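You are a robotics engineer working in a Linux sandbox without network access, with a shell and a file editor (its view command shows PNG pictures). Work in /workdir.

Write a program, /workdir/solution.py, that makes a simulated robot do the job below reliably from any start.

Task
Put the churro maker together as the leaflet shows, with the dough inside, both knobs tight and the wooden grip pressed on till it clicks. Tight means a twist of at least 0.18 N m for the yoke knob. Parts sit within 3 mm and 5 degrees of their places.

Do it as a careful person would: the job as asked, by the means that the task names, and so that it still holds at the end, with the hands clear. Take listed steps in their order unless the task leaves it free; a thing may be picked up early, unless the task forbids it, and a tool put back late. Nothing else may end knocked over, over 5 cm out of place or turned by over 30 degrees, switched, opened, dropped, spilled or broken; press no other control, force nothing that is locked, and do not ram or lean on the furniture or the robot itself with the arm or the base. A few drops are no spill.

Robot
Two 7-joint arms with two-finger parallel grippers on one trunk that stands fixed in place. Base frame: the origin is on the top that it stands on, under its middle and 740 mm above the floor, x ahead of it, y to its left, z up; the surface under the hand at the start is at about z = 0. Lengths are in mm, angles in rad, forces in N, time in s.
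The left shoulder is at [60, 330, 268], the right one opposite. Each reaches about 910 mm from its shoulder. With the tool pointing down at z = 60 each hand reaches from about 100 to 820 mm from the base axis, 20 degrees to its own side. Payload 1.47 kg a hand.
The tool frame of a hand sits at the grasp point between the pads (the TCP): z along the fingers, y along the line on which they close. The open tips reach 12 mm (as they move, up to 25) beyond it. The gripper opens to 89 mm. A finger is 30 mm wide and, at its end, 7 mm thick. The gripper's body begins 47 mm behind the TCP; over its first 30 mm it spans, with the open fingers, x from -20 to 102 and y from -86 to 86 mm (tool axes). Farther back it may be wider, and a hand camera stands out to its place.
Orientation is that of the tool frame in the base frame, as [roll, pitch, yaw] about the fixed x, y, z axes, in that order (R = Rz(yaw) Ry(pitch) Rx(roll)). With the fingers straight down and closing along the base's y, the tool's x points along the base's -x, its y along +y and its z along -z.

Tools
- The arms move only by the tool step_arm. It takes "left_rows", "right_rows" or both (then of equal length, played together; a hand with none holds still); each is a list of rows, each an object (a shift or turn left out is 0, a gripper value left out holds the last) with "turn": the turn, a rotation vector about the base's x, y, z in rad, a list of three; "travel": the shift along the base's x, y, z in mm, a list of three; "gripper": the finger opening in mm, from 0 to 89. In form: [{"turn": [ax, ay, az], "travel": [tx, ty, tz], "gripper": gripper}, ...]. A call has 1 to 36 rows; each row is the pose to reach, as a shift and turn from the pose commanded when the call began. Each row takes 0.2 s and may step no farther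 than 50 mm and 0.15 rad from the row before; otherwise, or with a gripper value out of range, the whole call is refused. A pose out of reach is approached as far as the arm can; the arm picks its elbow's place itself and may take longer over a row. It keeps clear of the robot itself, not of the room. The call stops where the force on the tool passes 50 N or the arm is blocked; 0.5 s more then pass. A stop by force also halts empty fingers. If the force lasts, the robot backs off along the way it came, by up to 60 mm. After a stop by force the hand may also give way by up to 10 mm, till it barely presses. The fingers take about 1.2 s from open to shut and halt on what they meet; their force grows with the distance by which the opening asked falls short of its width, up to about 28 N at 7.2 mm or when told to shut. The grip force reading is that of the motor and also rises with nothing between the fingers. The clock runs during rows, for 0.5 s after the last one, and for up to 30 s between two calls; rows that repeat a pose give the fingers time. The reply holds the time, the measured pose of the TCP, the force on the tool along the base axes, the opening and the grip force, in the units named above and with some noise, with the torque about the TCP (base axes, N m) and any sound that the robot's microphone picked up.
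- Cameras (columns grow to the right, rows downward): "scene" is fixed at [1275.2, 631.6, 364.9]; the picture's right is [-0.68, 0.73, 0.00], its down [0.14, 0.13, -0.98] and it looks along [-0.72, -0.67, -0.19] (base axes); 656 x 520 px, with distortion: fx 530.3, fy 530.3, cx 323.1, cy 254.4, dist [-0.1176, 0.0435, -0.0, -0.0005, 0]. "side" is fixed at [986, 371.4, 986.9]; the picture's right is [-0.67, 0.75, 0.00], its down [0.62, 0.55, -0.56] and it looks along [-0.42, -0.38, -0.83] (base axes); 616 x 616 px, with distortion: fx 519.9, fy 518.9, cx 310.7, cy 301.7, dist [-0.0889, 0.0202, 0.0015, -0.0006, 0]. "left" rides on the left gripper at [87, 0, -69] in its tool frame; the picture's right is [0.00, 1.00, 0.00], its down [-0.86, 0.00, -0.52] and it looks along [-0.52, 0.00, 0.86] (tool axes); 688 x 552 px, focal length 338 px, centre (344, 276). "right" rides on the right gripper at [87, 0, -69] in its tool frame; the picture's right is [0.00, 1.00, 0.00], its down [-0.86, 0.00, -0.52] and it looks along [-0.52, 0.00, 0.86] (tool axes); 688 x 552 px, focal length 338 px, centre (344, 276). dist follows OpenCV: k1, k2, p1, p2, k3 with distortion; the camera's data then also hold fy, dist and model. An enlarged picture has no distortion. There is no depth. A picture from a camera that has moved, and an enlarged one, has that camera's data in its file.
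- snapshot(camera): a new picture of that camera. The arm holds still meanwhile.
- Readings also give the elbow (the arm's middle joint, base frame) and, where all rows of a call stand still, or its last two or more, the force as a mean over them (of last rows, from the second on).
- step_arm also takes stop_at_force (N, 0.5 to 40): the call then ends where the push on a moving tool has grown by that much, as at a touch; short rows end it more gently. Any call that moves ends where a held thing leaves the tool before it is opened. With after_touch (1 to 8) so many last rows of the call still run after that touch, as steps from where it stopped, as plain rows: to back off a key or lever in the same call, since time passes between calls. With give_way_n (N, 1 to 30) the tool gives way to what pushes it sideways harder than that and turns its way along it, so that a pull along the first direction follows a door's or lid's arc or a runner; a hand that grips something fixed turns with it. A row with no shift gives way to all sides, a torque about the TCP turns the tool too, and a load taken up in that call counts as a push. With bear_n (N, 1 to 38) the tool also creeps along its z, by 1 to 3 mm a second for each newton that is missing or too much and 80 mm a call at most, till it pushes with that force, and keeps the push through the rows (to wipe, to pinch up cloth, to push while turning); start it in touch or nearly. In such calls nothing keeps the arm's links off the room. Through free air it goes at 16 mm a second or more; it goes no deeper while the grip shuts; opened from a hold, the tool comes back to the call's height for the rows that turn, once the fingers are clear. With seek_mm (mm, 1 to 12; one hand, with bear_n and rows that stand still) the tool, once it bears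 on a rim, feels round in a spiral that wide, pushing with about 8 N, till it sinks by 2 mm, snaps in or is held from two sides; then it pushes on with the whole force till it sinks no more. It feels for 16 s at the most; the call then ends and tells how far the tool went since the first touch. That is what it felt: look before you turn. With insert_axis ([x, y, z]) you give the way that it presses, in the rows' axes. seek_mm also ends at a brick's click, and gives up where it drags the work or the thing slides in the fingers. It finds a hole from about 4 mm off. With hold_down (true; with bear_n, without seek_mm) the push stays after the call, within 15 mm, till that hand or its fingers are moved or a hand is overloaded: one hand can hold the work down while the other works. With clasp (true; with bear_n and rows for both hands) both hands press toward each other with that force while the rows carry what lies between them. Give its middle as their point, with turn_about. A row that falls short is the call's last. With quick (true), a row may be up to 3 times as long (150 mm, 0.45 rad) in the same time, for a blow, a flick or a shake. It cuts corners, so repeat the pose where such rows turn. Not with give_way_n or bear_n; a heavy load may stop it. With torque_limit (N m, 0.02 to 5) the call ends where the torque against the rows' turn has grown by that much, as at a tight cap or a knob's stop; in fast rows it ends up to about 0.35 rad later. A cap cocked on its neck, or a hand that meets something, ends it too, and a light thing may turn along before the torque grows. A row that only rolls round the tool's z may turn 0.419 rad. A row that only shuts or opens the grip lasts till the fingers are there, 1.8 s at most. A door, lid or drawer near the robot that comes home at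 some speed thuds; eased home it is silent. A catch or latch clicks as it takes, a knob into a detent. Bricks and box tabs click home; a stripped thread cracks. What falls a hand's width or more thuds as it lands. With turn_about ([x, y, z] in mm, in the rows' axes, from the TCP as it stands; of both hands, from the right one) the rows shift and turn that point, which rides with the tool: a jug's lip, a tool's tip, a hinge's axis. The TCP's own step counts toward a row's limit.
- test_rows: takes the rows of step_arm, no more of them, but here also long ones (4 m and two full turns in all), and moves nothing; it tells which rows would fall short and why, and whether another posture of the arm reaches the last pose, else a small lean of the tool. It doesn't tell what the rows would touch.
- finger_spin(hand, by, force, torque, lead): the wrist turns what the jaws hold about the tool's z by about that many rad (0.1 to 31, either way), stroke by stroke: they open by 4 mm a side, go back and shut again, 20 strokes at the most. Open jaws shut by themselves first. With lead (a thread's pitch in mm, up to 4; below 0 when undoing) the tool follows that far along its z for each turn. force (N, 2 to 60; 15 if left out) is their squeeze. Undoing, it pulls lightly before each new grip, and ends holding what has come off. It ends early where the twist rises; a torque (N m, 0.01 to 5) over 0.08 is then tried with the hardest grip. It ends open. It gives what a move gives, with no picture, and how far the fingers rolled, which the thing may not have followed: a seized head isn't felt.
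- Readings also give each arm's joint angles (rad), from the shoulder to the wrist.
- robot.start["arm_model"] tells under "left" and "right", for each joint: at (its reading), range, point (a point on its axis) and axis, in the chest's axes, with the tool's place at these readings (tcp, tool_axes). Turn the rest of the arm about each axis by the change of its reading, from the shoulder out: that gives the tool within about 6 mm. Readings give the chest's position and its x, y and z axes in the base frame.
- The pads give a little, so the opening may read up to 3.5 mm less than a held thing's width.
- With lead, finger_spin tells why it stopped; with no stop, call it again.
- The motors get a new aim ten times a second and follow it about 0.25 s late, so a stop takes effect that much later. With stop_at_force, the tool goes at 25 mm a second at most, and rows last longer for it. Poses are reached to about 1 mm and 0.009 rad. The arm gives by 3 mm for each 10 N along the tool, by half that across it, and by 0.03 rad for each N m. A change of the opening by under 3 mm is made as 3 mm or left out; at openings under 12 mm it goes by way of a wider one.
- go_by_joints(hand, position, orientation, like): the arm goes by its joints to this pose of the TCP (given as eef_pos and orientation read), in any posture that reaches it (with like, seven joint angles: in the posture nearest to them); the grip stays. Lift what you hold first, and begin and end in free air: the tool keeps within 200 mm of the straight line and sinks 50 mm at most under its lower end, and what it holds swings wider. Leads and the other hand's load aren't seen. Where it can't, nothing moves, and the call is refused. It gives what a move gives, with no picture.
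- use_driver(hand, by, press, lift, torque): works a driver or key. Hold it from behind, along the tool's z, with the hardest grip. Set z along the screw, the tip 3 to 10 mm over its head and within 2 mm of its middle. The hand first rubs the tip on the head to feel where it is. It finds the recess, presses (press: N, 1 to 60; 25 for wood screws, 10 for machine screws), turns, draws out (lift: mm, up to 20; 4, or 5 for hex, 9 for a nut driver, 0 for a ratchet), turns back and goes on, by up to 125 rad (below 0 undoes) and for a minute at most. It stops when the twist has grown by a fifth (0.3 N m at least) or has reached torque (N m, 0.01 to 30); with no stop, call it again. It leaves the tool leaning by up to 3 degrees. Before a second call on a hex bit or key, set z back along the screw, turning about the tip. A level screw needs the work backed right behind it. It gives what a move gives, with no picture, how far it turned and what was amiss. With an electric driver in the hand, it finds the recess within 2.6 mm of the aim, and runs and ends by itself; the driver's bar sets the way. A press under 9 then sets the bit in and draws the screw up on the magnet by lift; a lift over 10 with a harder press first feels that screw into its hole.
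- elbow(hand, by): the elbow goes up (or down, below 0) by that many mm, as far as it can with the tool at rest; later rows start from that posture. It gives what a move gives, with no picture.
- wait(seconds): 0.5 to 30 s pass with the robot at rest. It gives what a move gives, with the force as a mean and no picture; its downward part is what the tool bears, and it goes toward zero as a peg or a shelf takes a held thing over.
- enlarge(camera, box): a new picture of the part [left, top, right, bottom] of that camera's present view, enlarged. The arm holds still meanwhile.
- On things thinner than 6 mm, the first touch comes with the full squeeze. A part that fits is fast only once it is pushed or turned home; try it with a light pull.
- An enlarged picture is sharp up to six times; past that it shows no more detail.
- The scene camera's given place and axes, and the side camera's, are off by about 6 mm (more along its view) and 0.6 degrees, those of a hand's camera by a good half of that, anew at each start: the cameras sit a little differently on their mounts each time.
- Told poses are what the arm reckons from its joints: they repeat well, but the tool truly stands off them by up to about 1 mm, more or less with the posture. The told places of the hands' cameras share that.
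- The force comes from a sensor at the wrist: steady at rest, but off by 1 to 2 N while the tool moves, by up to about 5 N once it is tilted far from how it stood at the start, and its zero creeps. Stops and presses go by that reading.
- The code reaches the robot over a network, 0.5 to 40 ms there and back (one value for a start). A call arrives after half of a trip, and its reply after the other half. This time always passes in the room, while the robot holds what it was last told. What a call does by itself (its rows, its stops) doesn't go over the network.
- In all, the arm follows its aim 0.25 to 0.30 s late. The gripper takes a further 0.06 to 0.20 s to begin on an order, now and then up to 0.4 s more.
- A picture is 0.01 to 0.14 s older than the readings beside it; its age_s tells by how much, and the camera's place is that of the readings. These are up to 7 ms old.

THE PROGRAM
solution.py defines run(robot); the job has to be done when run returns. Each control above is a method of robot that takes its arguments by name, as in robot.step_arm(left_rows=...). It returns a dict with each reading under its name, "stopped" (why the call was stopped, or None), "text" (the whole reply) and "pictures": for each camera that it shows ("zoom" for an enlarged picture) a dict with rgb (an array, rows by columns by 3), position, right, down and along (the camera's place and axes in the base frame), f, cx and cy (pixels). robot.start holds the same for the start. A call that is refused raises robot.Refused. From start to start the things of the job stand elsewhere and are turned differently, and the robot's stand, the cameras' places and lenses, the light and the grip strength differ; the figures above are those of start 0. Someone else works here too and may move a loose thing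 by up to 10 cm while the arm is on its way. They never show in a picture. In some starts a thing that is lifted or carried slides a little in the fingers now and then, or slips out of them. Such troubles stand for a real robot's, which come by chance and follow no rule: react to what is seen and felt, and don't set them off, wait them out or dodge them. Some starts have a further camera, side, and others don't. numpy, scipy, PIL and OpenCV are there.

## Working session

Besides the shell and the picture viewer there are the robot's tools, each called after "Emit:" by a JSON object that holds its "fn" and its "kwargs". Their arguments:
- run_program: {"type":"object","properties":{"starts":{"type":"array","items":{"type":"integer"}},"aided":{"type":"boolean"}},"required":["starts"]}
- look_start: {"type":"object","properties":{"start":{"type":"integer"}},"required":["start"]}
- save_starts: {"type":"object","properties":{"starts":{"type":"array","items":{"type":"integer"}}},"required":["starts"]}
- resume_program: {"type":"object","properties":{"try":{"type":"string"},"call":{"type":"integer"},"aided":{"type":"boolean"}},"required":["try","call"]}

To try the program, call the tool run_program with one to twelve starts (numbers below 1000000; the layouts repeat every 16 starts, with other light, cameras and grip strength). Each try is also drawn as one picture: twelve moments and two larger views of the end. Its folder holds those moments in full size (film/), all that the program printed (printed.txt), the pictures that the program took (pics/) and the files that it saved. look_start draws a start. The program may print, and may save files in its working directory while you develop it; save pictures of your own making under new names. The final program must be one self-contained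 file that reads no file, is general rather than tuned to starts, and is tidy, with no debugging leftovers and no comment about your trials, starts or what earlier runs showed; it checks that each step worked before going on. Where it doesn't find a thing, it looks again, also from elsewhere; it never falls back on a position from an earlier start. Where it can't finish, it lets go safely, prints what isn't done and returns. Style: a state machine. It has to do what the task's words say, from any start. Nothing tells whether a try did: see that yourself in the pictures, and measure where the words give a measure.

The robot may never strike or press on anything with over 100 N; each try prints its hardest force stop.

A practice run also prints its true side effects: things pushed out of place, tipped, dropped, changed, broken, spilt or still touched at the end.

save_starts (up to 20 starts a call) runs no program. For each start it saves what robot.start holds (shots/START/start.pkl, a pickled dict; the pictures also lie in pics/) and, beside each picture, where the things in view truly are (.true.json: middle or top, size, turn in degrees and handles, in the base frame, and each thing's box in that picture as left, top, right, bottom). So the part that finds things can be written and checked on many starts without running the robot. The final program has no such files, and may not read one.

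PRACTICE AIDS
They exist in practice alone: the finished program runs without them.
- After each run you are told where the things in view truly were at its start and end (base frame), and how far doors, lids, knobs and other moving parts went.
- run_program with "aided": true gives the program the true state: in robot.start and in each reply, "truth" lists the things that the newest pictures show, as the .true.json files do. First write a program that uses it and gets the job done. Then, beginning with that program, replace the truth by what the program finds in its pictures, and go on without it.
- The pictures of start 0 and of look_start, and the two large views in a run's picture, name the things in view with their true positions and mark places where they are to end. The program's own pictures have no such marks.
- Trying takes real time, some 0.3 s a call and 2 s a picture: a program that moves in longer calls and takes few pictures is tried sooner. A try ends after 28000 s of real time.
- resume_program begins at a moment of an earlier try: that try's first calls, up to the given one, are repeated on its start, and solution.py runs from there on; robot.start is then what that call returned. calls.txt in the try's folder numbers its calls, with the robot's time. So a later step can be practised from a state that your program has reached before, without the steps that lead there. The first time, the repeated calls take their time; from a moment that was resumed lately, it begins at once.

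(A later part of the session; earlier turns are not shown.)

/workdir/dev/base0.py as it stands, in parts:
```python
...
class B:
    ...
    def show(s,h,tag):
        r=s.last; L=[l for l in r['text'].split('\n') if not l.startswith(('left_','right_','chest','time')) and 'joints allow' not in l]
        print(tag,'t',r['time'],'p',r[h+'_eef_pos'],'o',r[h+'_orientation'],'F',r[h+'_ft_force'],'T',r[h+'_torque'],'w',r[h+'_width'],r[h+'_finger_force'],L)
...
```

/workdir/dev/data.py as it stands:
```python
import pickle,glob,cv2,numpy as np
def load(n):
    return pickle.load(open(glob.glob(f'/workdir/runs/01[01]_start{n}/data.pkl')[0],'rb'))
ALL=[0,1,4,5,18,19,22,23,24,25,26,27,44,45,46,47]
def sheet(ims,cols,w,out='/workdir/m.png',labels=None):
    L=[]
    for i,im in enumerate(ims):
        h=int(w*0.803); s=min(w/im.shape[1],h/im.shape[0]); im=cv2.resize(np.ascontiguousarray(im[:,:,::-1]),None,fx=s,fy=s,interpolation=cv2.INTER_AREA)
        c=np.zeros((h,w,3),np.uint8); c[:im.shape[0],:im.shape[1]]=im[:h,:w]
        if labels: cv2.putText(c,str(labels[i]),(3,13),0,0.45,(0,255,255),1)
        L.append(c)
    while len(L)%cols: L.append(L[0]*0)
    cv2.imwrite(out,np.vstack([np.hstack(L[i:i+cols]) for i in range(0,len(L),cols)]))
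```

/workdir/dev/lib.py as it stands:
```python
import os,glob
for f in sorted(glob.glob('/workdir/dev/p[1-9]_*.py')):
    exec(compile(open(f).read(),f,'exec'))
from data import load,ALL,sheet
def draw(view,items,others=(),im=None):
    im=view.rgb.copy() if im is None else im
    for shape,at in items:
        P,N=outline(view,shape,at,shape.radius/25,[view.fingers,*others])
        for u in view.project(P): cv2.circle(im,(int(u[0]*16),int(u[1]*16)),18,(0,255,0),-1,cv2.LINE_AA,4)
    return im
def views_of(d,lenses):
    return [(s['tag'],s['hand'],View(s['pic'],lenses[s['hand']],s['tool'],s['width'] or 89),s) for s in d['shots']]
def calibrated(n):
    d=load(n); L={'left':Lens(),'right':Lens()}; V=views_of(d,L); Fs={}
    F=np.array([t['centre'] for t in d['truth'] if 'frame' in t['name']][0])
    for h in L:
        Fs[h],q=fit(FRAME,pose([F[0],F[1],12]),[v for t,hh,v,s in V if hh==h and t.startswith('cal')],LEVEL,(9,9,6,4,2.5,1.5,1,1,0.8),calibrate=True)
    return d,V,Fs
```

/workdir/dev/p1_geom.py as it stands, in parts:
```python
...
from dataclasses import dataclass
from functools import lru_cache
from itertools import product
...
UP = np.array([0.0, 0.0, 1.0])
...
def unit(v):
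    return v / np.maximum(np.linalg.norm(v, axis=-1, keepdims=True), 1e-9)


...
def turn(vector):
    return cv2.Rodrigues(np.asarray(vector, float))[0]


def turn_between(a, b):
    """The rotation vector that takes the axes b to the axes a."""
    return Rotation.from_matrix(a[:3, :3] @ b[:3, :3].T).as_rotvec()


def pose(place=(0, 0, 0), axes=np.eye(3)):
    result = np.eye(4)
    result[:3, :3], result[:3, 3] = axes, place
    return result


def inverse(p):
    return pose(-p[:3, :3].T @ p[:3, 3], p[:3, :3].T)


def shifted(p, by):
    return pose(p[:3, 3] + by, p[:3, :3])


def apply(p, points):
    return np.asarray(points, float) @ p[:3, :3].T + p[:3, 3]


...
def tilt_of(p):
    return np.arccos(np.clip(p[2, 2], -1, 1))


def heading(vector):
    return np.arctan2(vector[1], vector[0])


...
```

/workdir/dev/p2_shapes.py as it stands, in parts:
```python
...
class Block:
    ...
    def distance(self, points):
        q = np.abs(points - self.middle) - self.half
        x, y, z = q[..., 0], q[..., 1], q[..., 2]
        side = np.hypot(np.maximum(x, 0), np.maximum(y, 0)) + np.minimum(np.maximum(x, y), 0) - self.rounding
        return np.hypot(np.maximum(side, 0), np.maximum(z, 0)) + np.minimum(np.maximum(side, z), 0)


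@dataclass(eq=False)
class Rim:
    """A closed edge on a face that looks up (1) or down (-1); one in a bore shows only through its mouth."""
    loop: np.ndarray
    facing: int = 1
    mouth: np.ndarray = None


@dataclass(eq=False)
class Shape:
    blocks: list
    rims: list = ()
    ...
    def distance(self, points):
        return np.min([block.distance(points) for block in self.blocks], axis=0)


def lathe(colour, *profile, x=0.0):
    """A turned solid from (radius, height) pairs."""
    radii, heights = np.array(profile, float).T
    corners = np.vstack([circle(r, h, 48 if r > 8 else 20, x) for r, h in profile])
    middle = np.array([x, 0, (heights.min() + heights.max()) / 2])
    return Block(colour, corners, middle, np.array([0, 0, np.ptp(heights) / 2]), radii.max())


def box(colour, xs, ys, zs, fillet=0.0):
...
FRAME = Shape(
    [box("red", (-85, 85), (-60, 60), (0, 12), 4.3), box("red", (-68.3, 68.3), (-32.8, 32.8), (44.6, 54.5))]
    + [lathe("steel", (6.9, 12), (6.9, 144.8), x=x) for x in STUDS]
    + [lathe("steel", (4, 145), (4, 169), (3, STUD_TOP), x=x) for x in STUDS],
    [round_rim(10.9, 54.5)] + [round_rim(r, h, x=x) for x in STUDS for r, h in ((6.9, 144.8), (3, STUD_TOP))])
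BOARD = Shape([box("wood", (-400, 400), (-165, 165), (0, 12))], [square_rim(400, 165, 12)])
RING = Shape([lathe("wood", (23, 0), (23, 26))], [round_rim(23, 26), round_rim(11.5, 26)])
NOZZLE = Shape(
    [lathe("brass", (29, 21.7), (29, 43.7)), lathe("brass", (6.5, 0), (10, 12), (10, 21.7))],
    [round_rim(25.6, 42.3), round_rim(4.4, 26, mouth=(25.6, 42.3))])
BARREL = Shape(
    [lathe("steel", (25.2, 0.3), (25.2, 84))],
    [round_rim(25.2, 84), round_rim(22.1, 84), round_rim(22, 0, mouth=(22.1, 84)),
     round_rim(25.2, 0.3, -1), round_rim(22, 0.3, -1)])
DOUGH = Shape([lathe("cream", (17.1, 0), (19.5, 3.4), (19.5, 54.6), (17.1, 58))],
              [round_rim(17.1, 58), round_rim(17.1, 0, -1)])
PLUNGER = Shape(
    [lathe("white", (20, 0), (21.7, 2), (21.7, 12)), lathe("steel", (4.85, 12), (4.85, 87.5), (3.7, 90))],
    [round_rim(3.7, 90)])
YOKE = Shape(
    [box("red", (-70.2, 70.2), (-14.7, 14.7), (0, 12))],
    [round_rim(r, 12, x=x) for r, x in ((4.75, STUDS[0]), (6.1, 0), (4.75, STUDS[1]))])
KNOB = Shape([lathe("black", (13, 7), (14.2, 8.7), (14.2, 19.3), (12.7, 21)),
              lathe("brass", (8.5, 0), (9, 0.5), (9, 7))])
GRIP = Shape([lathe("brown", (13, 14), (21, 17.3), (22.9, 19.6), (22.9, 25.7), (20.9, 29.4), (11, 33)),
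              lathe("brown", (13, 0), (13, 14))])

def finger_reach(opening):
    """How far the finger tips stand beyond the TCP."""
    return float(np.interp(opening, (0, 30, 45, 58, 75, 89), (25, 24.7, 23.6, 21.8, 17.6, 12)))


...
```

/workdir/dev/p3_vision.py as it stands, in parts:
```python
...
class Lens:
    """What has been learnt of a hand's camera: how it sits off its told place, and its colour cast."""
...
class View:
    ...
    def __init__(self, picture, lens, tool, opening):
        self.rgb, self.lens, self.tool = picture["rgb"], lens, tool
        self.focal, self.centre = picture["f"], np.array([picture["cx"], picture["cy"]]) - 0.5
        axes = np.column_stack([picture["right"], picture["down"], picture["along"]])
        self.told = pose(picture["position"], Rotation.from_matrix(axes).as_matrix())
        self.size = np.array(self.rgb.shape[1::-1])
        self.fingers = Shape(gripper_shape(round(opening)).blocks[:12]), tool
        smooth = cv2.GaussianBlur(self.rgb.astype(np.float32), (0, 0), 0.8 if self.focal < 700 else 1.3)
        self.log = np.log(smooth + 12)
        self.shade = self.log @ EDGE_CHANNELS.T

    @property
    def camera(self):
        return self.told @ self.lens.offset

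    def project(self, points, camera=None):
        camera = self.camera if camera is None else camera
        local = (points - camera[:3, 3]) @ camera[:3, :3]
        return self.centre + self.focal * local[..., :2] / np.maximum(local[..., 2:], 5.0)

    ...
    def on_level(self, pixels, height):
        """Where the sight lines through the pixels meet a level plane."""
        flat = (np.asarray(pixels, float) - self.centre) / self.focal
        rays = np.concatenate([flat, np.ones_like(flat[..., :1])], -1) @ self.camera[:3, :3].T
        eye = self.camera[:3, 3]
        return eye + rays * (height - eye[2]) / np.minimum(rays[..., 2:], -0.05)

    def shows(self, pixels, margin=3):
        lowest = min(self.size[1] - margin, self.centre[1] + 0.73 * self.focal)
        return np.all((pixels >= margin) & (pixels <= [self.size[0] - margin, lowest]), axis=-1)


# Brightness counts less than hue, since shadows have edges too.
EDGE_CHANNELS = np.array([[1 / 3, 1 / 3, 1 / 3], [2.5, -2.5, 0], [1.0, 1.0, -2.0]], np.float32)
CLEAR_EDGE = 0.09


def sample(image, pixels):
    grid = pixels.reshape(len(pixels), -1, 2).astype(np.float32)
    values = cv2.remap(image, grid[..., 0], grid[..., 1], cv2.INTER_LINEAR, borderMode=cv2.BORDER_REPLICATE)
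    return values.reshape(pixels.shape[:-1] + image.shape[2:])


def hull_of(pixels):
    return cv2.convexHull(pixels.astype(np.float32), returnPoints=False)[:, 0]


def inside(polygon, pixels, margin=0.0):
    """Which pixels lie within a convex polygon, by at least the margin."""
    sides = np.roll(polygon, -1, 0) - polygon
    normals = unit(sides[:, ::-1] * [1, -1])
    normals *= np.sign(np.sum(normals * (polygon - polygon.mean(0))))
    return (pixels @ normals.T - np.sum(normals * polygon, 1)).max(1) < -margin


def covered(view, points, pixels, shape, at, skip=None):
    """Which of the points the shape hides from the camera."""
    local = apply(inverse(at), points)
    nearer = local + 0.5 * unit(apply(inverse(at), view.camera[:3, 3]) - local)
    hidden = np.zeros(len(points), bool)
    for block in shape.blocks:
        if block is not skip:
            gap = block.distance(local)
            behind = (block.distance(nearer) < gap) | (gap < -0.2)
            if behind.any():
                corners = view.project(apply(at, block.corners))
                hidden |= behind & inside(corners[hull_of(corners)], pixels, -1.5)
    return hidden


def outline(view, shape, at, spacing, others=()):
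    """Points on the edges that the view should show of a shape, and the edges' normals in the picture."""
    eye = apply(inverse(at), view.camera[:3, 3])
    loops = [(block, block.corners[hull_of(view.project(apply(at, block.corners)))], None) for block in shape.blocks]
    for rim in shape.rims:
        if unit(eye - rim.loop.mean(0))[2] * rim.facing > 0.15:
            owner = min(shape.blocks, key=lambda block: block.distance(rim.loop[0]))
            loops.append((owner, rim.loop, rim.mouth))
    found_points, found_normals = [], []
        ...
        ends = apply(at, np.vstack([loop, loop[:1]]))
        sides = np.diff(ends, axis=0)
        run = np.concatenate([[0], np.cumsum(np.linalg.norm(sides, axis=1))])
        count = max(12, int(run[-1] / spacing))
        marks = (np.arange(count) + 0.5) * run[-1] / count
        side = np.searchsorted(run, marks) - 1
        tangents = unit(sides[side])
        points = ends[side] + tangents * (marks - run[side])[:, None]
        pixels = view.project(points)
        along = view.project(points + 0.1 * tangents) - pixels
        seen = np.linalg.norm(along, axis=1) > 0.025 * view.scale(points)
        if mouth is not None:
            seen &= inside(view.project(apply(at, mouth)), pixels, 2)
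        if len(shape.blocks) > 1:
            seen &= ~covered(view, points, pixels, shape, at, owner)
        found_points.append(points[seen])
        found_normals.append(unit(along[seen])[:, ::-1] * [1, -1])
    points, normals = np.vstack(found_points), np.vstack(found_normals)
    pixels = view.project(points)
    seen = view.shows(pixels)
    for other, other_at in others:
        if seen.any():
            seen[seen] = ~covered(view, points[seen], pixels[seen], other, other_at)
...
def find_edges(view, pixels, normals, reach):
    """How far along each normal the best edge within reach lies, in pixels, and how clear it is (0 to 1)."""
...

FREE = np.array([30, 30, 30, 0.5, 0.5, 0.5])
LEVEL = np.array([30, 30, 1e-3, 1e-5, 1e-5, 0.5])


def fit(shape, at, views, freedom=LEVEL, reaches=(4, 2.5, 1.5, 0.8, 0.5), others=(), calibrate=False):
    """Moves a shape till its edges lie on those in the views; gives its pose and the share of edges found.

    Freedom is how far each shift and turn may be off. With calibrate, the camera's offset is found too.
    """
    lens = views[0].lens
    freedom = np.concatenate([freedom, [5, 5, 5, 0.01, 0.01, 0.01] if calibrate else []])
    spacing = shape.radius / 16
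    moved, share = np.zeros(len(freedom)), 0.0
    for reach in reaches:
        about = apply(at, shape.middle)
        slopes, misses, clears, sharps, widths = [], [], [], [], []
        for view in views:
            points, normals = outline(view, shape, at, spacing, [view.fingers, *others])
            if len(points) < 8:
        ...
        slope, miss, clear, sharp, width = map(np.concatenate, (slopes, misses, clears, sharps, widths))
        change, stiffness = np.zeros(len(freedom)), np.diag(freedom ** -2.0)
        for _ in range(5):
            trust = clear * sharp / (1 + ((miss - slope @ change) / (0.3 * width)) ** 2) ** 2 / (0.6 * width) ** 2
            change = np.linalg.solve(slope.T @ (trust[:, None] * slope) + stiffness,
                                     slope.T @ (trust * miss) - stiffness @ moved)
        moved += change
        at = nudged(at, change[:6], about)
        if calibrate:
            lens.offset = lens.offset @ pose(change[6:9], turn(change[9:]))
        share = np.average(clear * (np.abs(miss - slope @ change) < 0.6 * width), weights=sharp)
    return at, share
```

View /workdir/m.png

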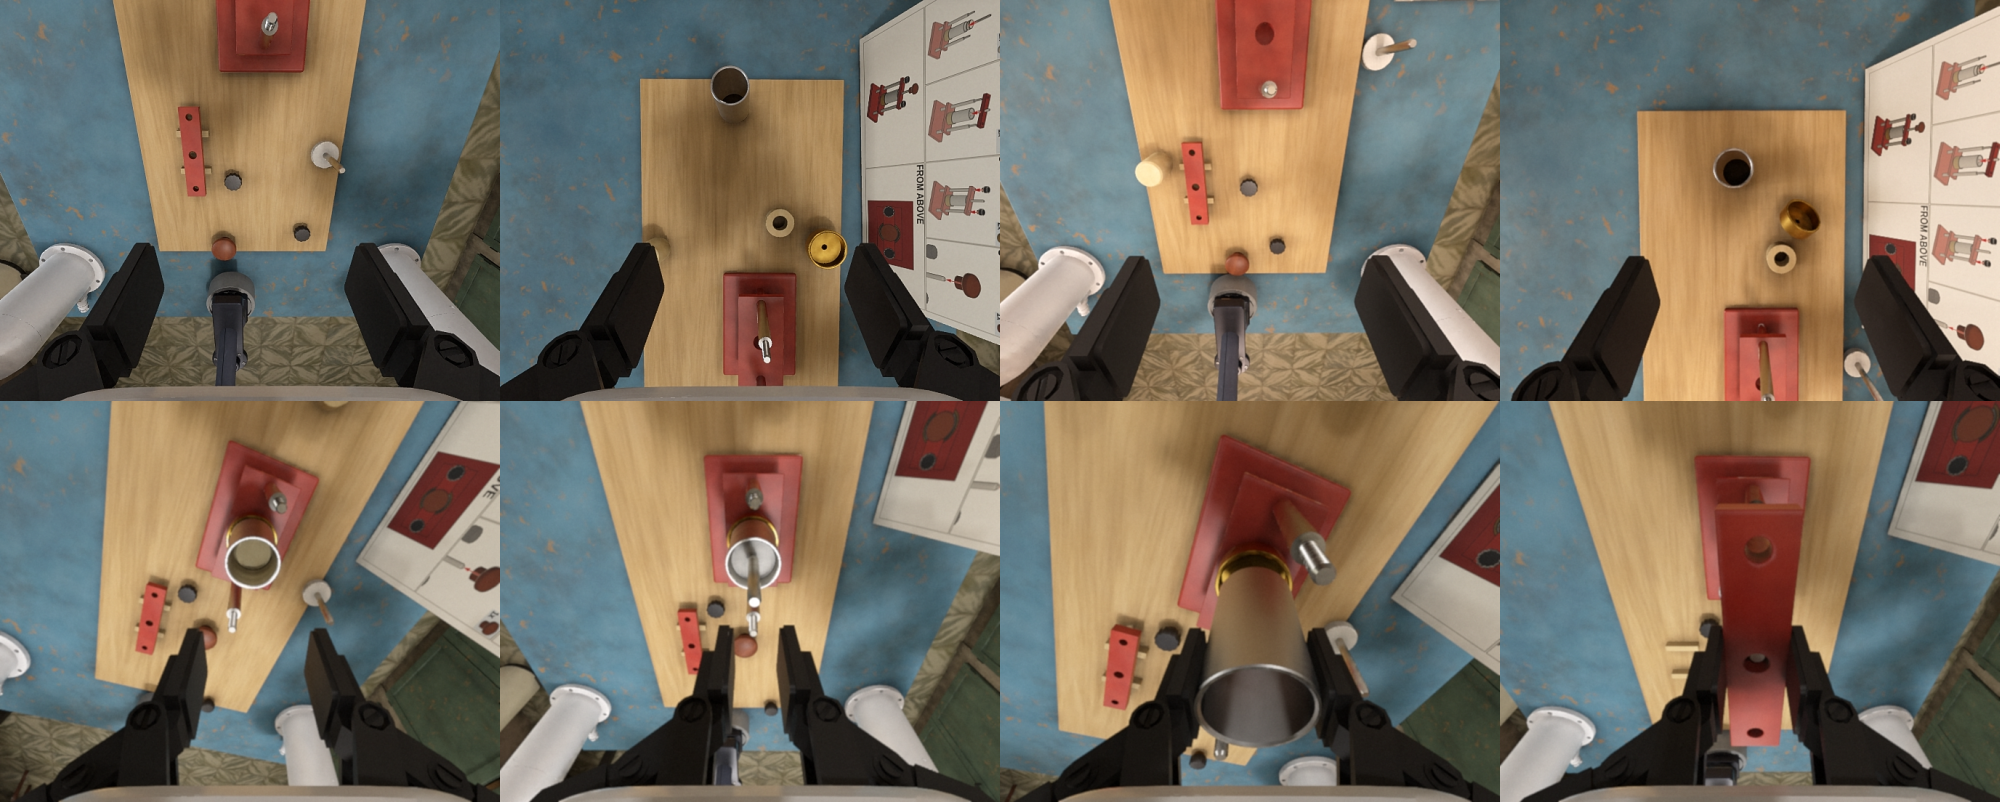

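```bash
cd /workdir/dev; python - <<'E'
s=open('p2_shapes.py').read()
s=s.replace('''        return np.hypot(np.maximum(side, 0), np.maximum(z, 0)) + np.minimum(np.maximum(side, z), 0)

''','''        return np.hypot(np.maximum(side, 0), np.maximum(z, 0)) + np.minimum(np.maximum(side, z), 0)

    @cached_property
    def skin(self):
        """Points all over the surface."""
        size = self.half + (self.rounding, self.rounding, 0)
        step = 5.0 if size.max() < 46 else 10.0
        grid = np.array(list(product(*[np.linspace(-s, s, int(2 * s / step) + 2) for s in size])))
        grid = grid[(np.abs(grid) > size - 1e-6).any(1)]
        if self.rounding:
            grid[:, :2] *= self.rounding / np.maximum(np.hypot(*grid[:, :2].T), self.rounding)[:, None]
        return grid + self.middle

''',1)
s=s.replace('''        return np.min([block.distance(points) for block in self.blocks], axis=0)
''','''        return np.min([block.distance(points) for block in self.blocks], axis=0)

    @cached_property
    def skin(self):
        points = np.vstack([block.skin for block in self.blocks])
        return points[self.distance(points) > -0.5]
''')
s=s.replace('''def finger_reach''','''LEAFLET = Shape([box("white", (-210, 210), (0, 3), (0, 292))])
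LEAFLET_LEAN = 0.44
SUPPORTS = Shape([box("wood", (x - 5, x + 5), (-25, 25), (-12, 2)) for x in (-30, 30)])
TRUNK = Shape([lathe("grey", (48, 0), (48, 70)), lathe("black", (35, 70), (35, 400))])
ARM_FOOT = Shape([lathe("white", (68, 0), (68, 330))])


@dataclass(eq=False)
class Kind:
    """A kind of part: how it looks, lies and is held, and where it goes."""
    name: str
    shape: Shape
    colour: str
    tilts: tuple    # the tilts, in degrees, at which it comes to rest
    width: float    # between the fingers
    tips: tuple     # heights for the finger tips when it is taken along its axis
    waist: float    # the height at which it is taken aslant
    seat: float     # the height of its foot in the frame
    lead: float     # how far above its seat it could first catch on something

    @property
    def is_round(self):
        return self.shape.blocks[0].rounding > 0


NOZZLE_KIND = Kind("nozzle", NOZZLE, "brass", (0, 20, 46, 90, 180), 58, (26, 32), 33, 33.5, 21)
BARREL_KIND = Kind("barrel", BARREL, None, (0, 17, 90), 50, (50, 60), 60, 60.3, 18)
DOUGH_KIND = Kind("dough", DOUGH, None, (0, 20, 90), 39, (38, 43), 40, 60.0, 86)
PLUNGER_KIND = Kind("plunger", PLUNGER, "white", (0, 19, 102), 10, (55, 65), 55, 118.0, 28)
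YOKE_KIND = Kind("yoke", YOKE, "red", (0,), 30, (3,), 6, 145.0, 64)
KNOB_KIND = Kind("knob", KNOB, "black", (0, 25, 54, 90, 180), 29, (8, 11, 14), 15, 164.5, 7)
GRIP_KIND = Kind("grip", GRIP, "brown", (0, 20, 62, 140, 180), 46, (11, 15), 23, 195.0, 14)


def finger_reach''')
open('p2_shapes.py','w').write(s)
s=open('p1_geom.py').read()
s=s.replace('import lru_cache','import cached_property, lru_cache')
open('p1_geom.py','w').write(s)
s=open('p3_vision.py').read()
s=s.replace('''        self.shade = self.log @ EDGE_CHANNELS.T
''','''        self.shade = self.log @ EDGE_CHANNELS.T
        self.matches = {}
''')
s=s.replace('''axis=-1)


# Brightness counts''','''axis=-1)

    def learn_wood(self):
        """Takes the board's wood in this picture as the measure for all colours."""
        light, red, yellow = np.moveaxis(self.log @ TINT_CHANNELS.T, -1, 0)
        wooden = (light > np.median(light) - 0.3) & (0.08 < red) & (red < 0.36) & (0.22 < yellow) & (yellow < 0.52)
        self.lens.wood = np.median(self.log[wooden] if wooden.any() else self.log.reshape(-1, 3), axis=0)

    def match(self, colour):
        """How much each pixel looks like the colour, from 0 to 1."""
        if colour not in self.matches:
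            shaded, lit = np.array(COLOURS[colour], np.float32) / TINT_SPREAD
            off = (self.log - self.lens.wood) @ (TINT_CHANNELS.T / TINT_SPREAD) - shaded
            line = lit - shaded
            off -= np.clip(off @ line / (line @ line), 0, 1)[..., None] * line
            self.matches[colour] = 1 / (1 + (np.einsum("ijk,ijk->ij", off, off) / 3) ** 3)
        return self.matches[colour]

    @cached_property
    def edge_maps(self):
        """For each of eight directions of the normal, how clear an edge runs through or beside each pixel."""
        dx, dy = (cv2.Sobel(self.shade, cv2.CV_32F, *order, scale=0.25) for order in ((1, 0), (0, 1)))
        xx, xy, yy = (np.einsum("ijk,ijk->ij", a, b) for a, b in ((dx, dx), (dx, dy), (dy, dy)))
        maps = []
        for angle in np.arange(8) * np.pi / 4:
            power = np.maximum(float(np.cos(angle)) * (xx - yy) + float(2 * np.sin(angle)) * xy - 0.6 * (xx + yy), 0)
            maps.append(cv2.GaussianBlur(cv2.dilate(power / (power + 0.4 * CLEAR_EDGE ** 2), None), (3, 3), 0))
        return np.array(maps)


# A colour runs from its shaded to its lit look: brightness, red over green and green over blue, against wood.
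TINT_CHANNELS = np.array([[1 / 3, 1 / 3, 1 / 3], [1, -1, 0], [0, 1, -1]], np.float32)
TINT_SPREAD = np.array([0.2, 0.05, 0.075], np.float32)
COLOURS = {
    "wood": ((-0.5, 0.05, 0.09), (0.2, -0.04, -0.04)),
    "red": ((-1.0, 0.72, -0.06), (-0.05, 0.24, -0.29)),
    "brown": ((-1.2, 0.36, 0.08), (-0.25, 0.19, -0.14)),
    "brass": ((-1.3, 0.28, 0.7), (0.0, 0.04, 0.32)),
    "white": ((-0.1, -0.14, -0.26), (0.47, -0.17, -0.3)),
    "cream": ((-0.6, 0.04, 0.11), (0.43, -0.14, -0.14)),
    "black": ((-1.55, -0.05, -0.15), (-0.55, -0.15, -0.31)),
}
# Brightness counts''')
open('p3_vision.py','w').write(s)
E
cat > p4_find.py <<'E'


# ---------------------------------------------------------------- finding things

TILE = 50.0
TABLE = np.array(list(product(np.arange(50, 1001, TILE), np.arange(-425, 401, TILE), [0.0])))
FOUND = 0.42


def rests(shape, tilts):
    """The axes that a shape may have as it lies about."""
    turns = np.arange(12) * np.pi / 6
    if not shape.blocks[0].rounding:
        return [turn(UP * angle / 4 + UP * quarter) for angle in turns for quarter in (0, np.pi / 2)]
    return [turn(UP * angle) @ turn([0, np.radians(tilt), 0])
            for tilt in tilts for angle in (turns if tilt % 180 else [0.0])]


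def colour_spots(view, shape, at):
    """For each colour of the shape, points on it that the view should show."""
    spots = []
    for block in shape.blocks:
        if block.colour in COLOURS:
            local = block.middle + 0.75 * (block.skin[::len(block.skin) // 40 + 1] - block.middle)
            points = apply(at, local)
            if len(shape.blocks) > 1:
                points = points[~covered(view, points, view.project(points), shape, at, block)]
            spots.append((block.colour, points))
    return spots


def agreement(shape, at, views, others=()):
    """How well edges and colours in the views bear out a shape at that pose, from 0 to 1."""
    total = weight = 0.0
    for view in views:
        hiders = [view.fingers, *others]
        points, normals = outline(view, shape, at, shape.radius / 16, hiders)
        if len(points) < 30:
            continue
        scale = np.median(view.scale(points))
        slack = max(1.0, 0.5 * scale)
        offsets, clear = find_edges(view, view.project(points), normals, 2 * slack)
        likeness = [np.zeros(0)]
        for colour, spots in colour_spots(view, shape, at):
            spots = spots[in_sight(view, spots, hiders)]
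            if len(spots):
                likeness.append(sample(view.match(colour), view.project(spots)))
        likeness = np.concatenate(likeness)
        colours = min(1.0, 0.15 + 1.2 * likeness.mean()) if len(likeness) else 1.0
        total += len(points) * scale * colours * np.mean(clear * np.exp(-0.5 * (offsets / slack) ** 2))
        weight += len(points) * scale
    return total / weight if weight else 0.0


def slide(view, shape, at, ground, span=TILE / 2, step=2.0):
    """Tries a shape at level shifts of up to span, each raised onto the ground; gives the best score and pose."""
    points, normals = outline(view, shape, shifted(at, UP * ground(at[:3, 3])), shape.radius / 9, [view.fingers])
    if len(points) < 25:
        return 0.0, at
    marks = np.arange(-span, span + step / 2, step)
    shifts = np.stack(np.meshgrid(marks, marks, [0.0]), -1).reshape(-1, 3)
    shifts[:, 2] = ground(apply(at, shape.middle) + shifts)
    moves = (shifts - UP * ground(at[:3, 3])) @ view.camera[:3, :3]

    def cells(spots):
        local = apply(inverse(view.camera), spots)
        zoom = view.focal / np.maximum(local[:, 2, None] + moves[:, 2], 5.0)
        return [np.clip((local[:, k, None] + moves[:, k]) * zoom + view.centre[k] + 0.5, 0, view.size[k] - 1).astype(int)
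                for k in (1, 0)]

    facing = np.round(np.arctan2(normals[:, 1], normals[:, 0]) * 8 / np.pi).astype(int) % 8
    scores = view.edge_maps[(facing[:, None], *cells(points))].mean(0)
    spots = colour_spots(view, shape, shifted(at, UP * ground(at[:3, 3])))
    likeness = [view.match(colour)[tuple(cells(points[::2]))] for colour, points in spots if len(points)]
    if likeness:
        scores *= np.minimum(1.0, 0.15 + 1.2 * np.vstack(likeness).mean(0))
    best = np.argmax(scores)
    return scores[best], shifted(at, shifts[best])


def lying_at(shape, axes, place):
    """The pose with these axes that has its middle over the place and its lowest point at height zero."""
    return pose([*(place - axes @ shape.middle)[:2], -(shape.corners @ axes[2]).min()], axes)


def tiles_in(view, shape, colour, tiles):
    """The tiles that the view shows well, and where it shows some of the colour."""
    middles = tiles * [1, 1, 0] + UP * (10 + shape.middle[2] / 2)
    pixels, scale = view.project(middles), view.scale(middles)
    good = view.shows(pixels, 0) & (scale > 0.5) & (scale < 5) & (apply(inverse(view.camera), middles)[:, 2] > 50)
    if colour:
        blobs = cv2.erode((view.match(colour) > 0.5).astype(np.uint8), np.ones((5, 5), np.uint8))
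        gap = sample(cv2.distanceTransform(1 - blobs, cv2.DIST_L2, 3), pixels) / scale
        good &= gap < 0.7 * TILE + shape.height / 4
    return tiles[good]


def overlap(shape, at, others):
    """Whether a shape at that pose would stand inside one of the others."""
    middle = apply(at, shape.middle)
    return any(other.distance(apply(inverse(other_at) @ at, shape.skin)).min() < -5 for other, other_at in others
               if other.distance(apply(inverse(other_at), middle)) < shape.radius)


def search(shape, colour, tilts, views, ground, others, tiles=TABLE):
    """Looks for a shape over the tiles; gives the likeliest places as (agreement, pose), best first."""
    guesses = [slide(view, shape, lying_at(shape, axes, tile), ground)
               for view in views for tile in tiles_in(view, shape, colour, tiles) for axes in rests(shape, tilts)]
    tried, found = [], []
    for score, at in sorted(guesses, key=lambda guess: -guess[0]):
        if score < 0.3 or len(tried) >= 14:
            break
        alike = [old for old in tried if np.linalg.norm(apply(old, shape.middle) - apply(at, shape.middle)) < 15]
        if len(alike) >= 5 or any(np.linalg.norm(turn_between(old, at)) < 0.1 for old in alike):
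            continue
        if not overlap(shape, at, others):
            tried.append(at)
            at, _ = fit(shape, at, views, STANDING if abs(at[2, 2]) > 0.999 else LYING, (4, 3, 2, 1.5), others)
            found.append((agreement(shape, at, views, others), at))
    return sorted(found, key=lambda item: -item[0])


def find_leaflet(views):
    """The leaflet's pose, from the edge of its white sheet that stands on the table; None if no view shows it."""
    best_area, best = 0.0, None
    for view in views:
        white = cv2.morphologyEx((view.match("white") > 0.5).astype(np.uint8), cv2.MORPH_CLOSE, np.ones((7, 7)))
        white[int(view.centre[1] + 0.2 * view.focal):] = 0
        for contour in cv2.findContours(white, cv2.RETR_EXTERNAL, cv2.CHAIN_APPROX_SIMPLE)[0]:
            hull = cv2.approxPolyDP(cv2.convexHull(contour), 3, True).astype(np.float32)
            area = cv2.contourArea(hull)
            if area < 3000:
                continue
            corners = view.on_level(hull[:, 0], 0.0)
            for a, b in zip(corners, np.roll(corners, -1, 0)):
                along = unit(b - a) * np.sign(np.cross(b - a, corners.mean(0) - a)[2])
                axes = turn(UP * heading(along)) @ turn([-LEAFLET_LEAN, 0, 0])
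                for start, end in ((a, b), (b, a)):
                    at = pose(start + 210 * unit(end - start), axes)
                    drawn = np.zeros_like(white[:int(view.centre[1] + 0.2 * view.focal)])
                    sheet = apply(at, LEAFLET.skin)
                    pixels = view.project(sheet[apply(inverse(view.camera), sheet)[:, 2] > 20])
                    if len(pixels) < 3:
                        continue
                    cv2.fillConvexPoly(drawn, pixels[hull_of(pixels)].astype(np.int32), 1)
                    seen = cv2.fillConvexPoly(np.zeros_like(drawn), hull.astype(np.int32), 1)
                    shared = np.sum(drawn & seen) / np.sum(drawn | seen)
                    if shared > 0.6 and area * shared ** 8 > best_area:
                        best_area, best = area * shared ** 8, at
    return best
E
python - <<'E'
s=open('/workdir/dev/p3_vision.py').read()
s=s.replace('''    pixels = view.project(points)
    seen = view.shows(pixels)
    for other, other_at in others:
        if seen.any():
            seen[seen] = ~covered(view, points[seen], pixels[seen], other, other_at)
    return points[seen], normals[seen]
''','''    seen = in_sight(view, points, others)
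    return points[seen], normals[seen]
''')
s=s.replace('''def outline(''','''def in_sight(view, points, others):
    """Which of the points lie in the picture with none of the other shapes before them."""
    pixels = view.project(points)
    seen = view.shows(pixels) & ((points - view.told[:3, 3]) @ view.told[:3, 2] > 20)
    for other, other_at in others:
        if seen.any():
            seen[seen] = ~covered(view, points[seen], pixels[seen], other, other_at)
    return seen


def outline(''')
s=s.replace('''    local = apply(inverse(at), points)
    nearer = local + 0.5 * unit(apply(inverse(at), view.camera[:3, 3]) - local)
    hidden = np.zeros(len(points), bool)
    for block''','''    local, eye = apply(inverse(at), points), apply(inverse(at), view.camera[:3, 3])
    sight = unit(eye - local)
    hidden = np.zeros(len(points), bool)
    if not (np.linalg.norm(np.cross(shape.middle - eye, sight), axis=1) < shape.radius + 3).any():
        return hidden
    nearer = local + 0.5 * sight
    for block''')
s=s.replace('''FREE = np.array([30, 30, 30, 0.5, 0.5, 0.5])
LEVEL = np.array([30, 30, 1e-3, 1e-5, 1e-5, 0.5])
''','''# How far a pose may be off in each shift and turn.
FREE = np.array([30, 30, 30, 0.5, 0.5, 0.5])
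LYING = np.array([30, 30, 2, 0.05, 0.05, 0.5])
STANDING = np.array([30, 30, 2, 1e-5, 1e-5, 0.5])
LEVEL = np.array([30, 30, 1e-3, 1e-5, 1e-5, 0.5])
''').replace("Freedom is how far each shift and turn may be off. With","With")
open('/workdir/dev/p3_vision.py','w').write(s)
E
cat > t_find.py <<'E'
from lib import *
import time,sys
np.set_printoptions(precision=2,suppress=True,linewidth=170)
K={'star nozzle':NOZZLE_KIND,'yoke bar':YOKE_KIND,'plunger grip':GRIP_KIND,'plunger':PLUNGER_KIND,'dough barrel':BARREL_KIND,'roll of dough':DOUGH_KIND,'yoke knob':KNOB_KIND}
ims=[]
for n in (list(map(int,sys.argv[1:])) or ALL):
    d,V,Fs=calibrated(n); F=Fs['right']; vs=[v for t,h,v,s in V if t.startswith('survey')]
    vs[1].learn_wood(); t0=time.time()
    B=shifted(F,[0,30,-12]); ground=lambda P: 12.0*(BOARD.distance(apply(inverse(B),P*[1,1,0]+UP*6))<0)
    Lf=find_leaflet(vs)
    others=[(FRAME,F),(TRUNK,pose()),(ARM_FOOT,pose([60,330,0])),(ARM_FOOT,pose([60,-330,0]))]+([(LEAFLET,Lf)] if Lf is not None else [])
    line='%2d leaf %s %.0f %.1fs'%(n,Lf[:2,3].round(),np.degrees(heading(Lf[:,0])),time.time()-t0)
    r=search(RING,None,(0,),vs,ground,others,TABLE[ground(TABLE)>0]); line+=' ring %.2f %s'%(r[0][0],(r[0][1][:3,3]-F[:3,3]).round()); others.append((RING,r[0][1]))
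    for name,k in K.items():
        T=[t for t in d['truth'] if t['name']==name]; t0=time.time()
        r=search(k.shape,k.colour,(0,) if k.colour is None else [t for t in k.tilts if not 0<t<30],vs,ground,others)
        err=[min(np.linalg.norm(apply(at,k.shape.middle)-t['centre']) for t in T) for s,at in r]
        good=[max([(s,e,np.degrees(tilt_of(at))-t['tilt']) for (s,at),e in zip(r,err) if np.linalg.norm(apply(at,k.shape.middle)-t['centre'])<15]+[(0,0,0)]) for t in T]
        line+=' | %s %s /%.2f %.0fs'%(k.name[:3],' '.join('%.2f(%.0f%s)'%(s,e,' T%.0f'%dt if abs(dt)>8 else '') for s,e,dt in good),max([s for (s,at),e in zip(r,err) if e>15]+[0]),time.time()-t0)
        if r: others.append((k.shape,r[0][1]))
    print(line,flush=True)
    if len(ims)<6: ims+=[draw(v,others[:1]+others[4:]+[(BOARD,B)]) for v in vs]
sheet(ims,3,660)
E
export OMP_NUM_THREADS=1; timeout 500 python t_find.py 1 5
```

```text
 1 leaf [ 845. -208.] -178 0.1s ring 0.63 [169. -30.  -2.] | noz 0.55(9 T45) /0.29 1s | yok 0.00(0) /0.03 5s | gri 0.76(1) /0.33 3s | plu 0.38(9 T-19) /0.43 9s | bar 0.67(2) /0.31 3s | dou 0.53(1) /0.29 2s | kno 0.55(3 T54) 0.43(8) /0.00 9s
 5 leaf [ 841. -227.] -177 0.1s ring 0.56 [166. -42.  -2.] | noz 0.56(9) /0.32 2s | yok 0.32(14) /0.13 4s | gri 0.49(15 T140) /0.68 5s | plu 0.70(11) /0.38 10s | bar 0.76(10) /0.32 2s | dou 0.62(10) /0.25 2s | kno 0.69(10 T54) 0.54(12) /0.62 9s
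```

View /workdir/m.png

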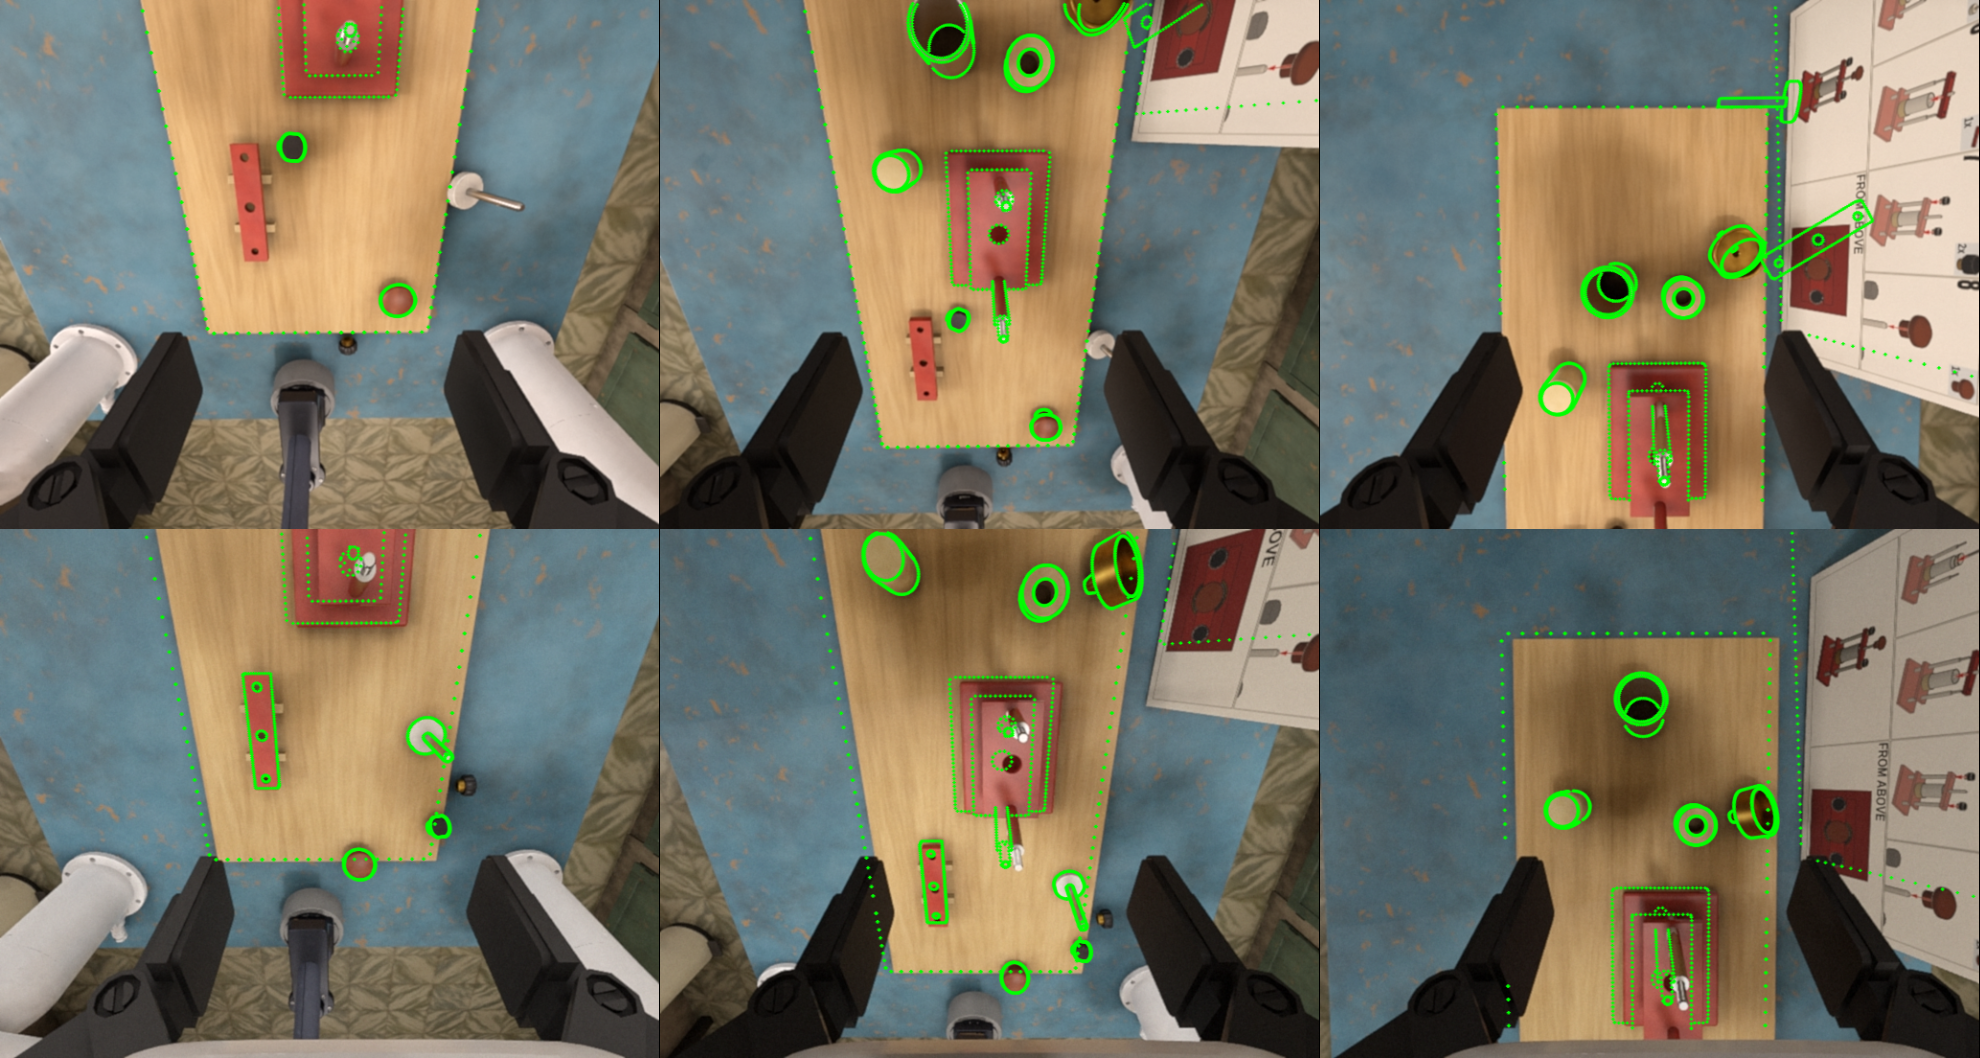

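```bash
cd /workdir/dev; cat >> p4_find.py <<'E'


def calibrate(views, at):
    """Finds the frame and the camera's offset from views of it with the hand turned different ways."""
    lens = views[0].lens
    lens.offset = np.eye(4)
    spots = [slide(view, FRAME, at, flat, 16.0, 1.0)[1][:2, 3] for view in views]
    ways = np.vstack([np.hstack([np.eye(2), view.tool[:2, :2]]) for view in views])
    x, y, *error = np.linalg.lstsq(ways, np.concatenate(spots), rcond=None)[0]
    lens.offset = pose(-views[0].told[:3, :3].T @ views[0].tool[:3, :2] @ error)
    return fit(FRAME, pose([x, y, at[2, 3]], at[:3, :3]), views, LEVEL, (3, 3, 2.5, 2, 1.5, 1, 1, 0.8), lens=lens)


def flat(points):
    return np.zeros(np.shape(points)[:-1])
E
python - <<'E'
s=open('/workdir/dev/p3_vision.py').read()
s=s.replace("others=(), calibrate=False):","others=(), lens=None):").replace("With calibrate, the camera's offset is found too.","Given the views' lens, it finds the camera's offset too.")
s=s.replace('''    lens = views[0].lens
    freedom = np.concatenate([freedom, [5, 5, 5, 0.01, 0.01, 0.01] if calibrate else []])''','''    freedom = np.concatenate([freedom, [4, 4, 5, 0.008, 0.008, 0.005] if lens else []])''').replace("if calibrate else","if lens else").replace("if calibrate:","if lens:")
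open('/workdir/dev/p3_vision.py','w').write(s)
s=open('/workdir/dev/lib.py').read()
s=s.replace("        Fs[h],q=fit(FRAME,pose([F[0],F[1],12]),[v for t,hh,v,s in V if hh==h and t.startswith('cal')],LEVEL,(9,9,6,4,2.5,1.5,1,1,0.8),calibrate=True)","        vs=[v for t,hh,v,s in V if hh==h and t.startswith('cal')]; vs[1].learn_wood(); Fs[h],q=calibrate(vs,pose([F[0],F[1],12]))")
open('/workdir/dev/lib.py','w').write(s)
E
cat > t_cal.py <<'E'
from lib import *
import time
np.set_printoptions(precision=2,suppress=True,linewidth=150)
rng=np.random.default_rng(0); A=[]
for n in ALL:
    d=load(n); L={'left':Lens(),'right':Lens()}; V=views_of(d,L)
    F=np.array([t['centre'] for t in d['truth'] if 'frame' in t['name']][0])
    for h in L:
        vs=[v for t,hh,v,s in V if hh==h and t.startswith('cal')]; vs[1].learn_wood()
        R=[]
        for k in range(4):
            at,q=calibrate(vs,pose([*(F[:2]+rng.uniform(-7,7,2)),12],turn(UP*rng.uniform(-.03,.03))))
            R.append([*(at[:2,3]-F[:2]),np.degrees(heading(at[:,0])),q,*L[h].offset[:3,3],*np.degrees(turn_between(L[h].offset,np.eye(4)))])
        A.append(np.mean(R,0)); print(n,h[0],np.mean(R,0),np.ptp(R,axis=0)[[0,1,6]])
print(np.mean(A,0),np.std(A,0))
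E
python t_cal.py
```

```text
0 l [ 0.02  0.01 -0.    0.85 -0.66 -1.65 -5.17 -0.13 -0.18 -0.04] [0.   0.   0.01]
0 r [ 0.88  0.76 -0.08  0.79 -2.68  1.54 -3.23  0.    0.13  0.02] [0.   0.   0.01]
1 l [-0.25 -0.21  0.06  0.77 -1.79 -1.94 -6.53 -0.17  0.2   0.05] [0.01 0.   0.01]
1 r [-0.2   0.28  0.23  0.76  1.61 -1.66 -1.46  0.05  0.36  0.11] [0.   0.01 0.02]
4 l [ 0.36  0.79  0.19  0.81 -2.37 -1.73 -7.63 -0.61  0.13  0.03] [0.   0.01 0.01]
4 r [ 0.51  1.42  0.05  0.78  1.07 -0.18 -6.02 -0.11  0.2   0.09] [0.   0.01 0.02]
5 l [ 0.22 -0.31  0.05  0.77  1.56  2.6  -2.24 -0.09  0.11  0.06] [0.01 0.   0.01]
5 r [ 1.1  -1.59  0.17  0.74 -7.71 -1.13 -5.98  0.24 -0.09 -0.01] [0.01 0.01 0.01]
18 l [ 0.73  1.02  0.5   0.57 -2.8  -1.81  0.45 -0.16 -0.04 -0.01] [0.85 0.31 1.15]
18 r [-0.55  0.72  0.15  0.76 -0.6  -2.03 -3.79 -0.78 -0.08 -0.03] [0.   0.01 0.02]
19 l [ -0.37   0.19   0.     0.72   2.86   1.13 -11.04  -0.17   0.12   0.03] [0.06 0.   0.05]
19 r [ 0.9  -0.42 -0.27  0.8  -1.6   0.41  0.47 -0.04  0.04  0.  ] [0.   0.   0.01]
22 l [ 0.25  0.31  0.02  0.58 -2.6  -0.41 -6.5   0.01  0.17  0.05] [0.73 0.1  0.63]
22 r [-0.77  0.68 -0.14  0.72  1.7  -2.42  1.68 -0.05 -0.09 -0.02] [0.01 0.   0.03]
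23 l [ 1.01  0.2   0.05  0.82  3.34 -0.72  1.31 -0.32 -0.34 -0.1 ] [0.   0.   0.01]
23 r [ 0.69 -0.5  -0.54  0.76  1.61 -3.04 -2.25  0.32  0.01  0.02] [0.01 0.01 0.03]
24 l [-1.62  0.62  0.13  0.7  -1.27 -1.77  5.09  0.12  0.47  0.12] [0.01 0.01 0.02]
24 r [-0.54  0.54  0.14  0.68 -4.06 -2.66  5.67  0.03  0.11  0.05] [0.28 0.28 0.14]
25 l [ 0.26  0.48 -0.13  0.77 -0.51  1.76  2.5  -0.23 -0.01 -0.01] [0.01 0.   0.02]
25 r [-0.12  1.14 -0.09  0.74 -0.68 -0.69  1.8  -0.14  0.05  0.02] [0.01 0.01 0.02]
26 l [-0.34  0.61  0.15  0.58 -0.61 -2.85  2.12 -0.18  0.21  0.05] [0.   0.02 0.08]
26 r [-0.05  1.98  0.07  0.69  1.23  0.65 -2.01  0.08  0.25  0.06] [0.01 0.02 0.01]
27 l [ 0.24  0.23  0.14  0.81  0.21 -1.18  1.8  -0.05  0.16  0.05] [0.   0.   0.01]
27 r [-0.09  0.44  0.19  0.77 -2.17  3.11 -3.64 -0.21  0.11  0.03] [0.   0.   0.02]
44 l [ 0.09  0.62  0.31  0.83  0.57 -1.39 -7.17 -0.11 -0.08 -0.02] [0.01 0.   0.03]
44 r [ 0.77 -0.03  0.17  0.68  1.41  2.8   0.82 -0.14  0.14  0.03] [0.01 0.01 0.01]
45 l [-0.29  0.5   0.27  0.82  0.84  2.94  0.01  0.04  0.01  0.  ] [0.01 0.   0.02]
45 r [-0.7   0.06  0.04  0.63 -3.98 -1.33 -2.91 -0.1  -0.07 -0.03] [0.01 0.02 0.02]
46 l [-0.65  0.06  0.18  0.79 -2.88  2.43 -1.63 -0.14  0.06  0.01] [0.   0.01 0.01]
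46 r [-0.41  0.23  0.21  0.75  0.91  0.69  5.14  0.16  0.37  0.11] [0.   0.01 0.02]
47 l [-0.05  0.51 -0.18  0.82  1.37  1.77 -6.91 -0.15  0.11  0.03] [0.   0.   0.02]
47 r [ 0.35  0.58 -0.22  0.68 -3.11 -1.37 -4.   -0.13  0.11  0.01] [0.   0.01 0.02]
[ 0.04  0.37  0.06  0.74 -0.68 -0.32 -1.91 -0.1   0.08  0.02] [0.6  0.62 0.19 0.07 2.34 1.85 4.09 0.21 0.16 0.05]
```

```bash
cd /workdir/dev; cat > t.py <<'E'
from lib import *
np.set_printoptions(precision=2,suppress=True,linewidth=150)
ims=[]
for n,h in ((5,'right'),(18,'left'),(22,'left')):
    d,V,Fs=calibrated(n)
    for t,hh,v,s in V:
        if hh==h and t.startswith('cal'):
            at,q=fit(FRAME,Fs[h],[v],FREE,(2,1.5,1,.8,.8))
            print(n,t,s['pic']['age_s'],v.tool[:3,3],'cam in tool',apply(inverse(v.tool),v.told[:3,3]),np.degrees(turn_between(inverse(v.tool)@v.told,inverse(V[0][2].tool)@V[0][2].told)),'q %.2f'%q,at[:3,3]-Fs[h][:3,3],np.degrees(turn_between(at,Fs[h])))
            ims.append(draw(v,[(FRAME,Fs[h])]))
sheet(ims,3,660)
E
python t.py
```

```text
5 cal0 0.037 [509.8 -55.5 268.9] cam in tool [ 87.48  -0.   -68.63] [ 0.16 -0.04  0.08] q 0.76 [-0.01 -0.02 -0.23] [-0.06 -0.1  -0.03]
5 cal1 0.026 [510.  -55.5 269.9] cam in tool [ 86.54   0.37 -68.43] [ 0.1  -0.1   0.01] q 0.79 [0.46 0.09 0.08] [-0.05 -0.2   0.07]
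5 cal2 0.049 [509.4 -54.2 269.6] cam in tool [ 86.23  -0.62 -68.77] [ 0.1  -0.06  0.03] q 0.75 [0.19 0.03 0.57] [ 0.06 -0.19 -0.01]
18 cal0 0.139 [511.1 -55.1 270.5] cam in tool [ 86.88   0.36 -68.63] [-0.08 -0.26 -0.03] q 0.41 [-0.    0.24  1.19] [ 0.22 -0.19  0.2 ]
18 cal1 0.12 [509.6 -55.7 269.5] cam in tool [ 86.32   0.15 -68.9 ] [ 0.02 -0.1  -0.04] q 0.79 [0.03 0.05 0.12] [0.06 0.02 0.03]
18 cal2 0.134 [508.9 -54.4 270.1] cam in tool [ 86.87  -0.25 -68.57] [-0.2  -0.03 -0.07] q 0.85 [ 0.2   0.08 -0.04] [ 0.1  -0.11 -0.06]
22 cal0 0.119 [510.6 -55.3 270.9] cam in tool [ 87.01   0.32 -67.87] [0.04 0.   0.04] q 0.63 [ 1.69 -0.54  0.67] [-0.12 -0.26  0.04]
22 cal1 0.111 [508.8 -54.8 269.4] cam in tool [ 86.21   0.46 -68.55] [ 0.02 -0.01  0.06] q 0.75 [-0.03  0.14  0.36] [ 0.13  0.01 -0.01]
22 cal2 0.102 [510.6 -55.5 269.9] cam in tool [ 86.69  -0.45 -68.2 ] [-0.02 -0.05 -0.05] q 0.72 [0.34 0.37 0.78] [ 0.1  -0.07 -0.06]
```

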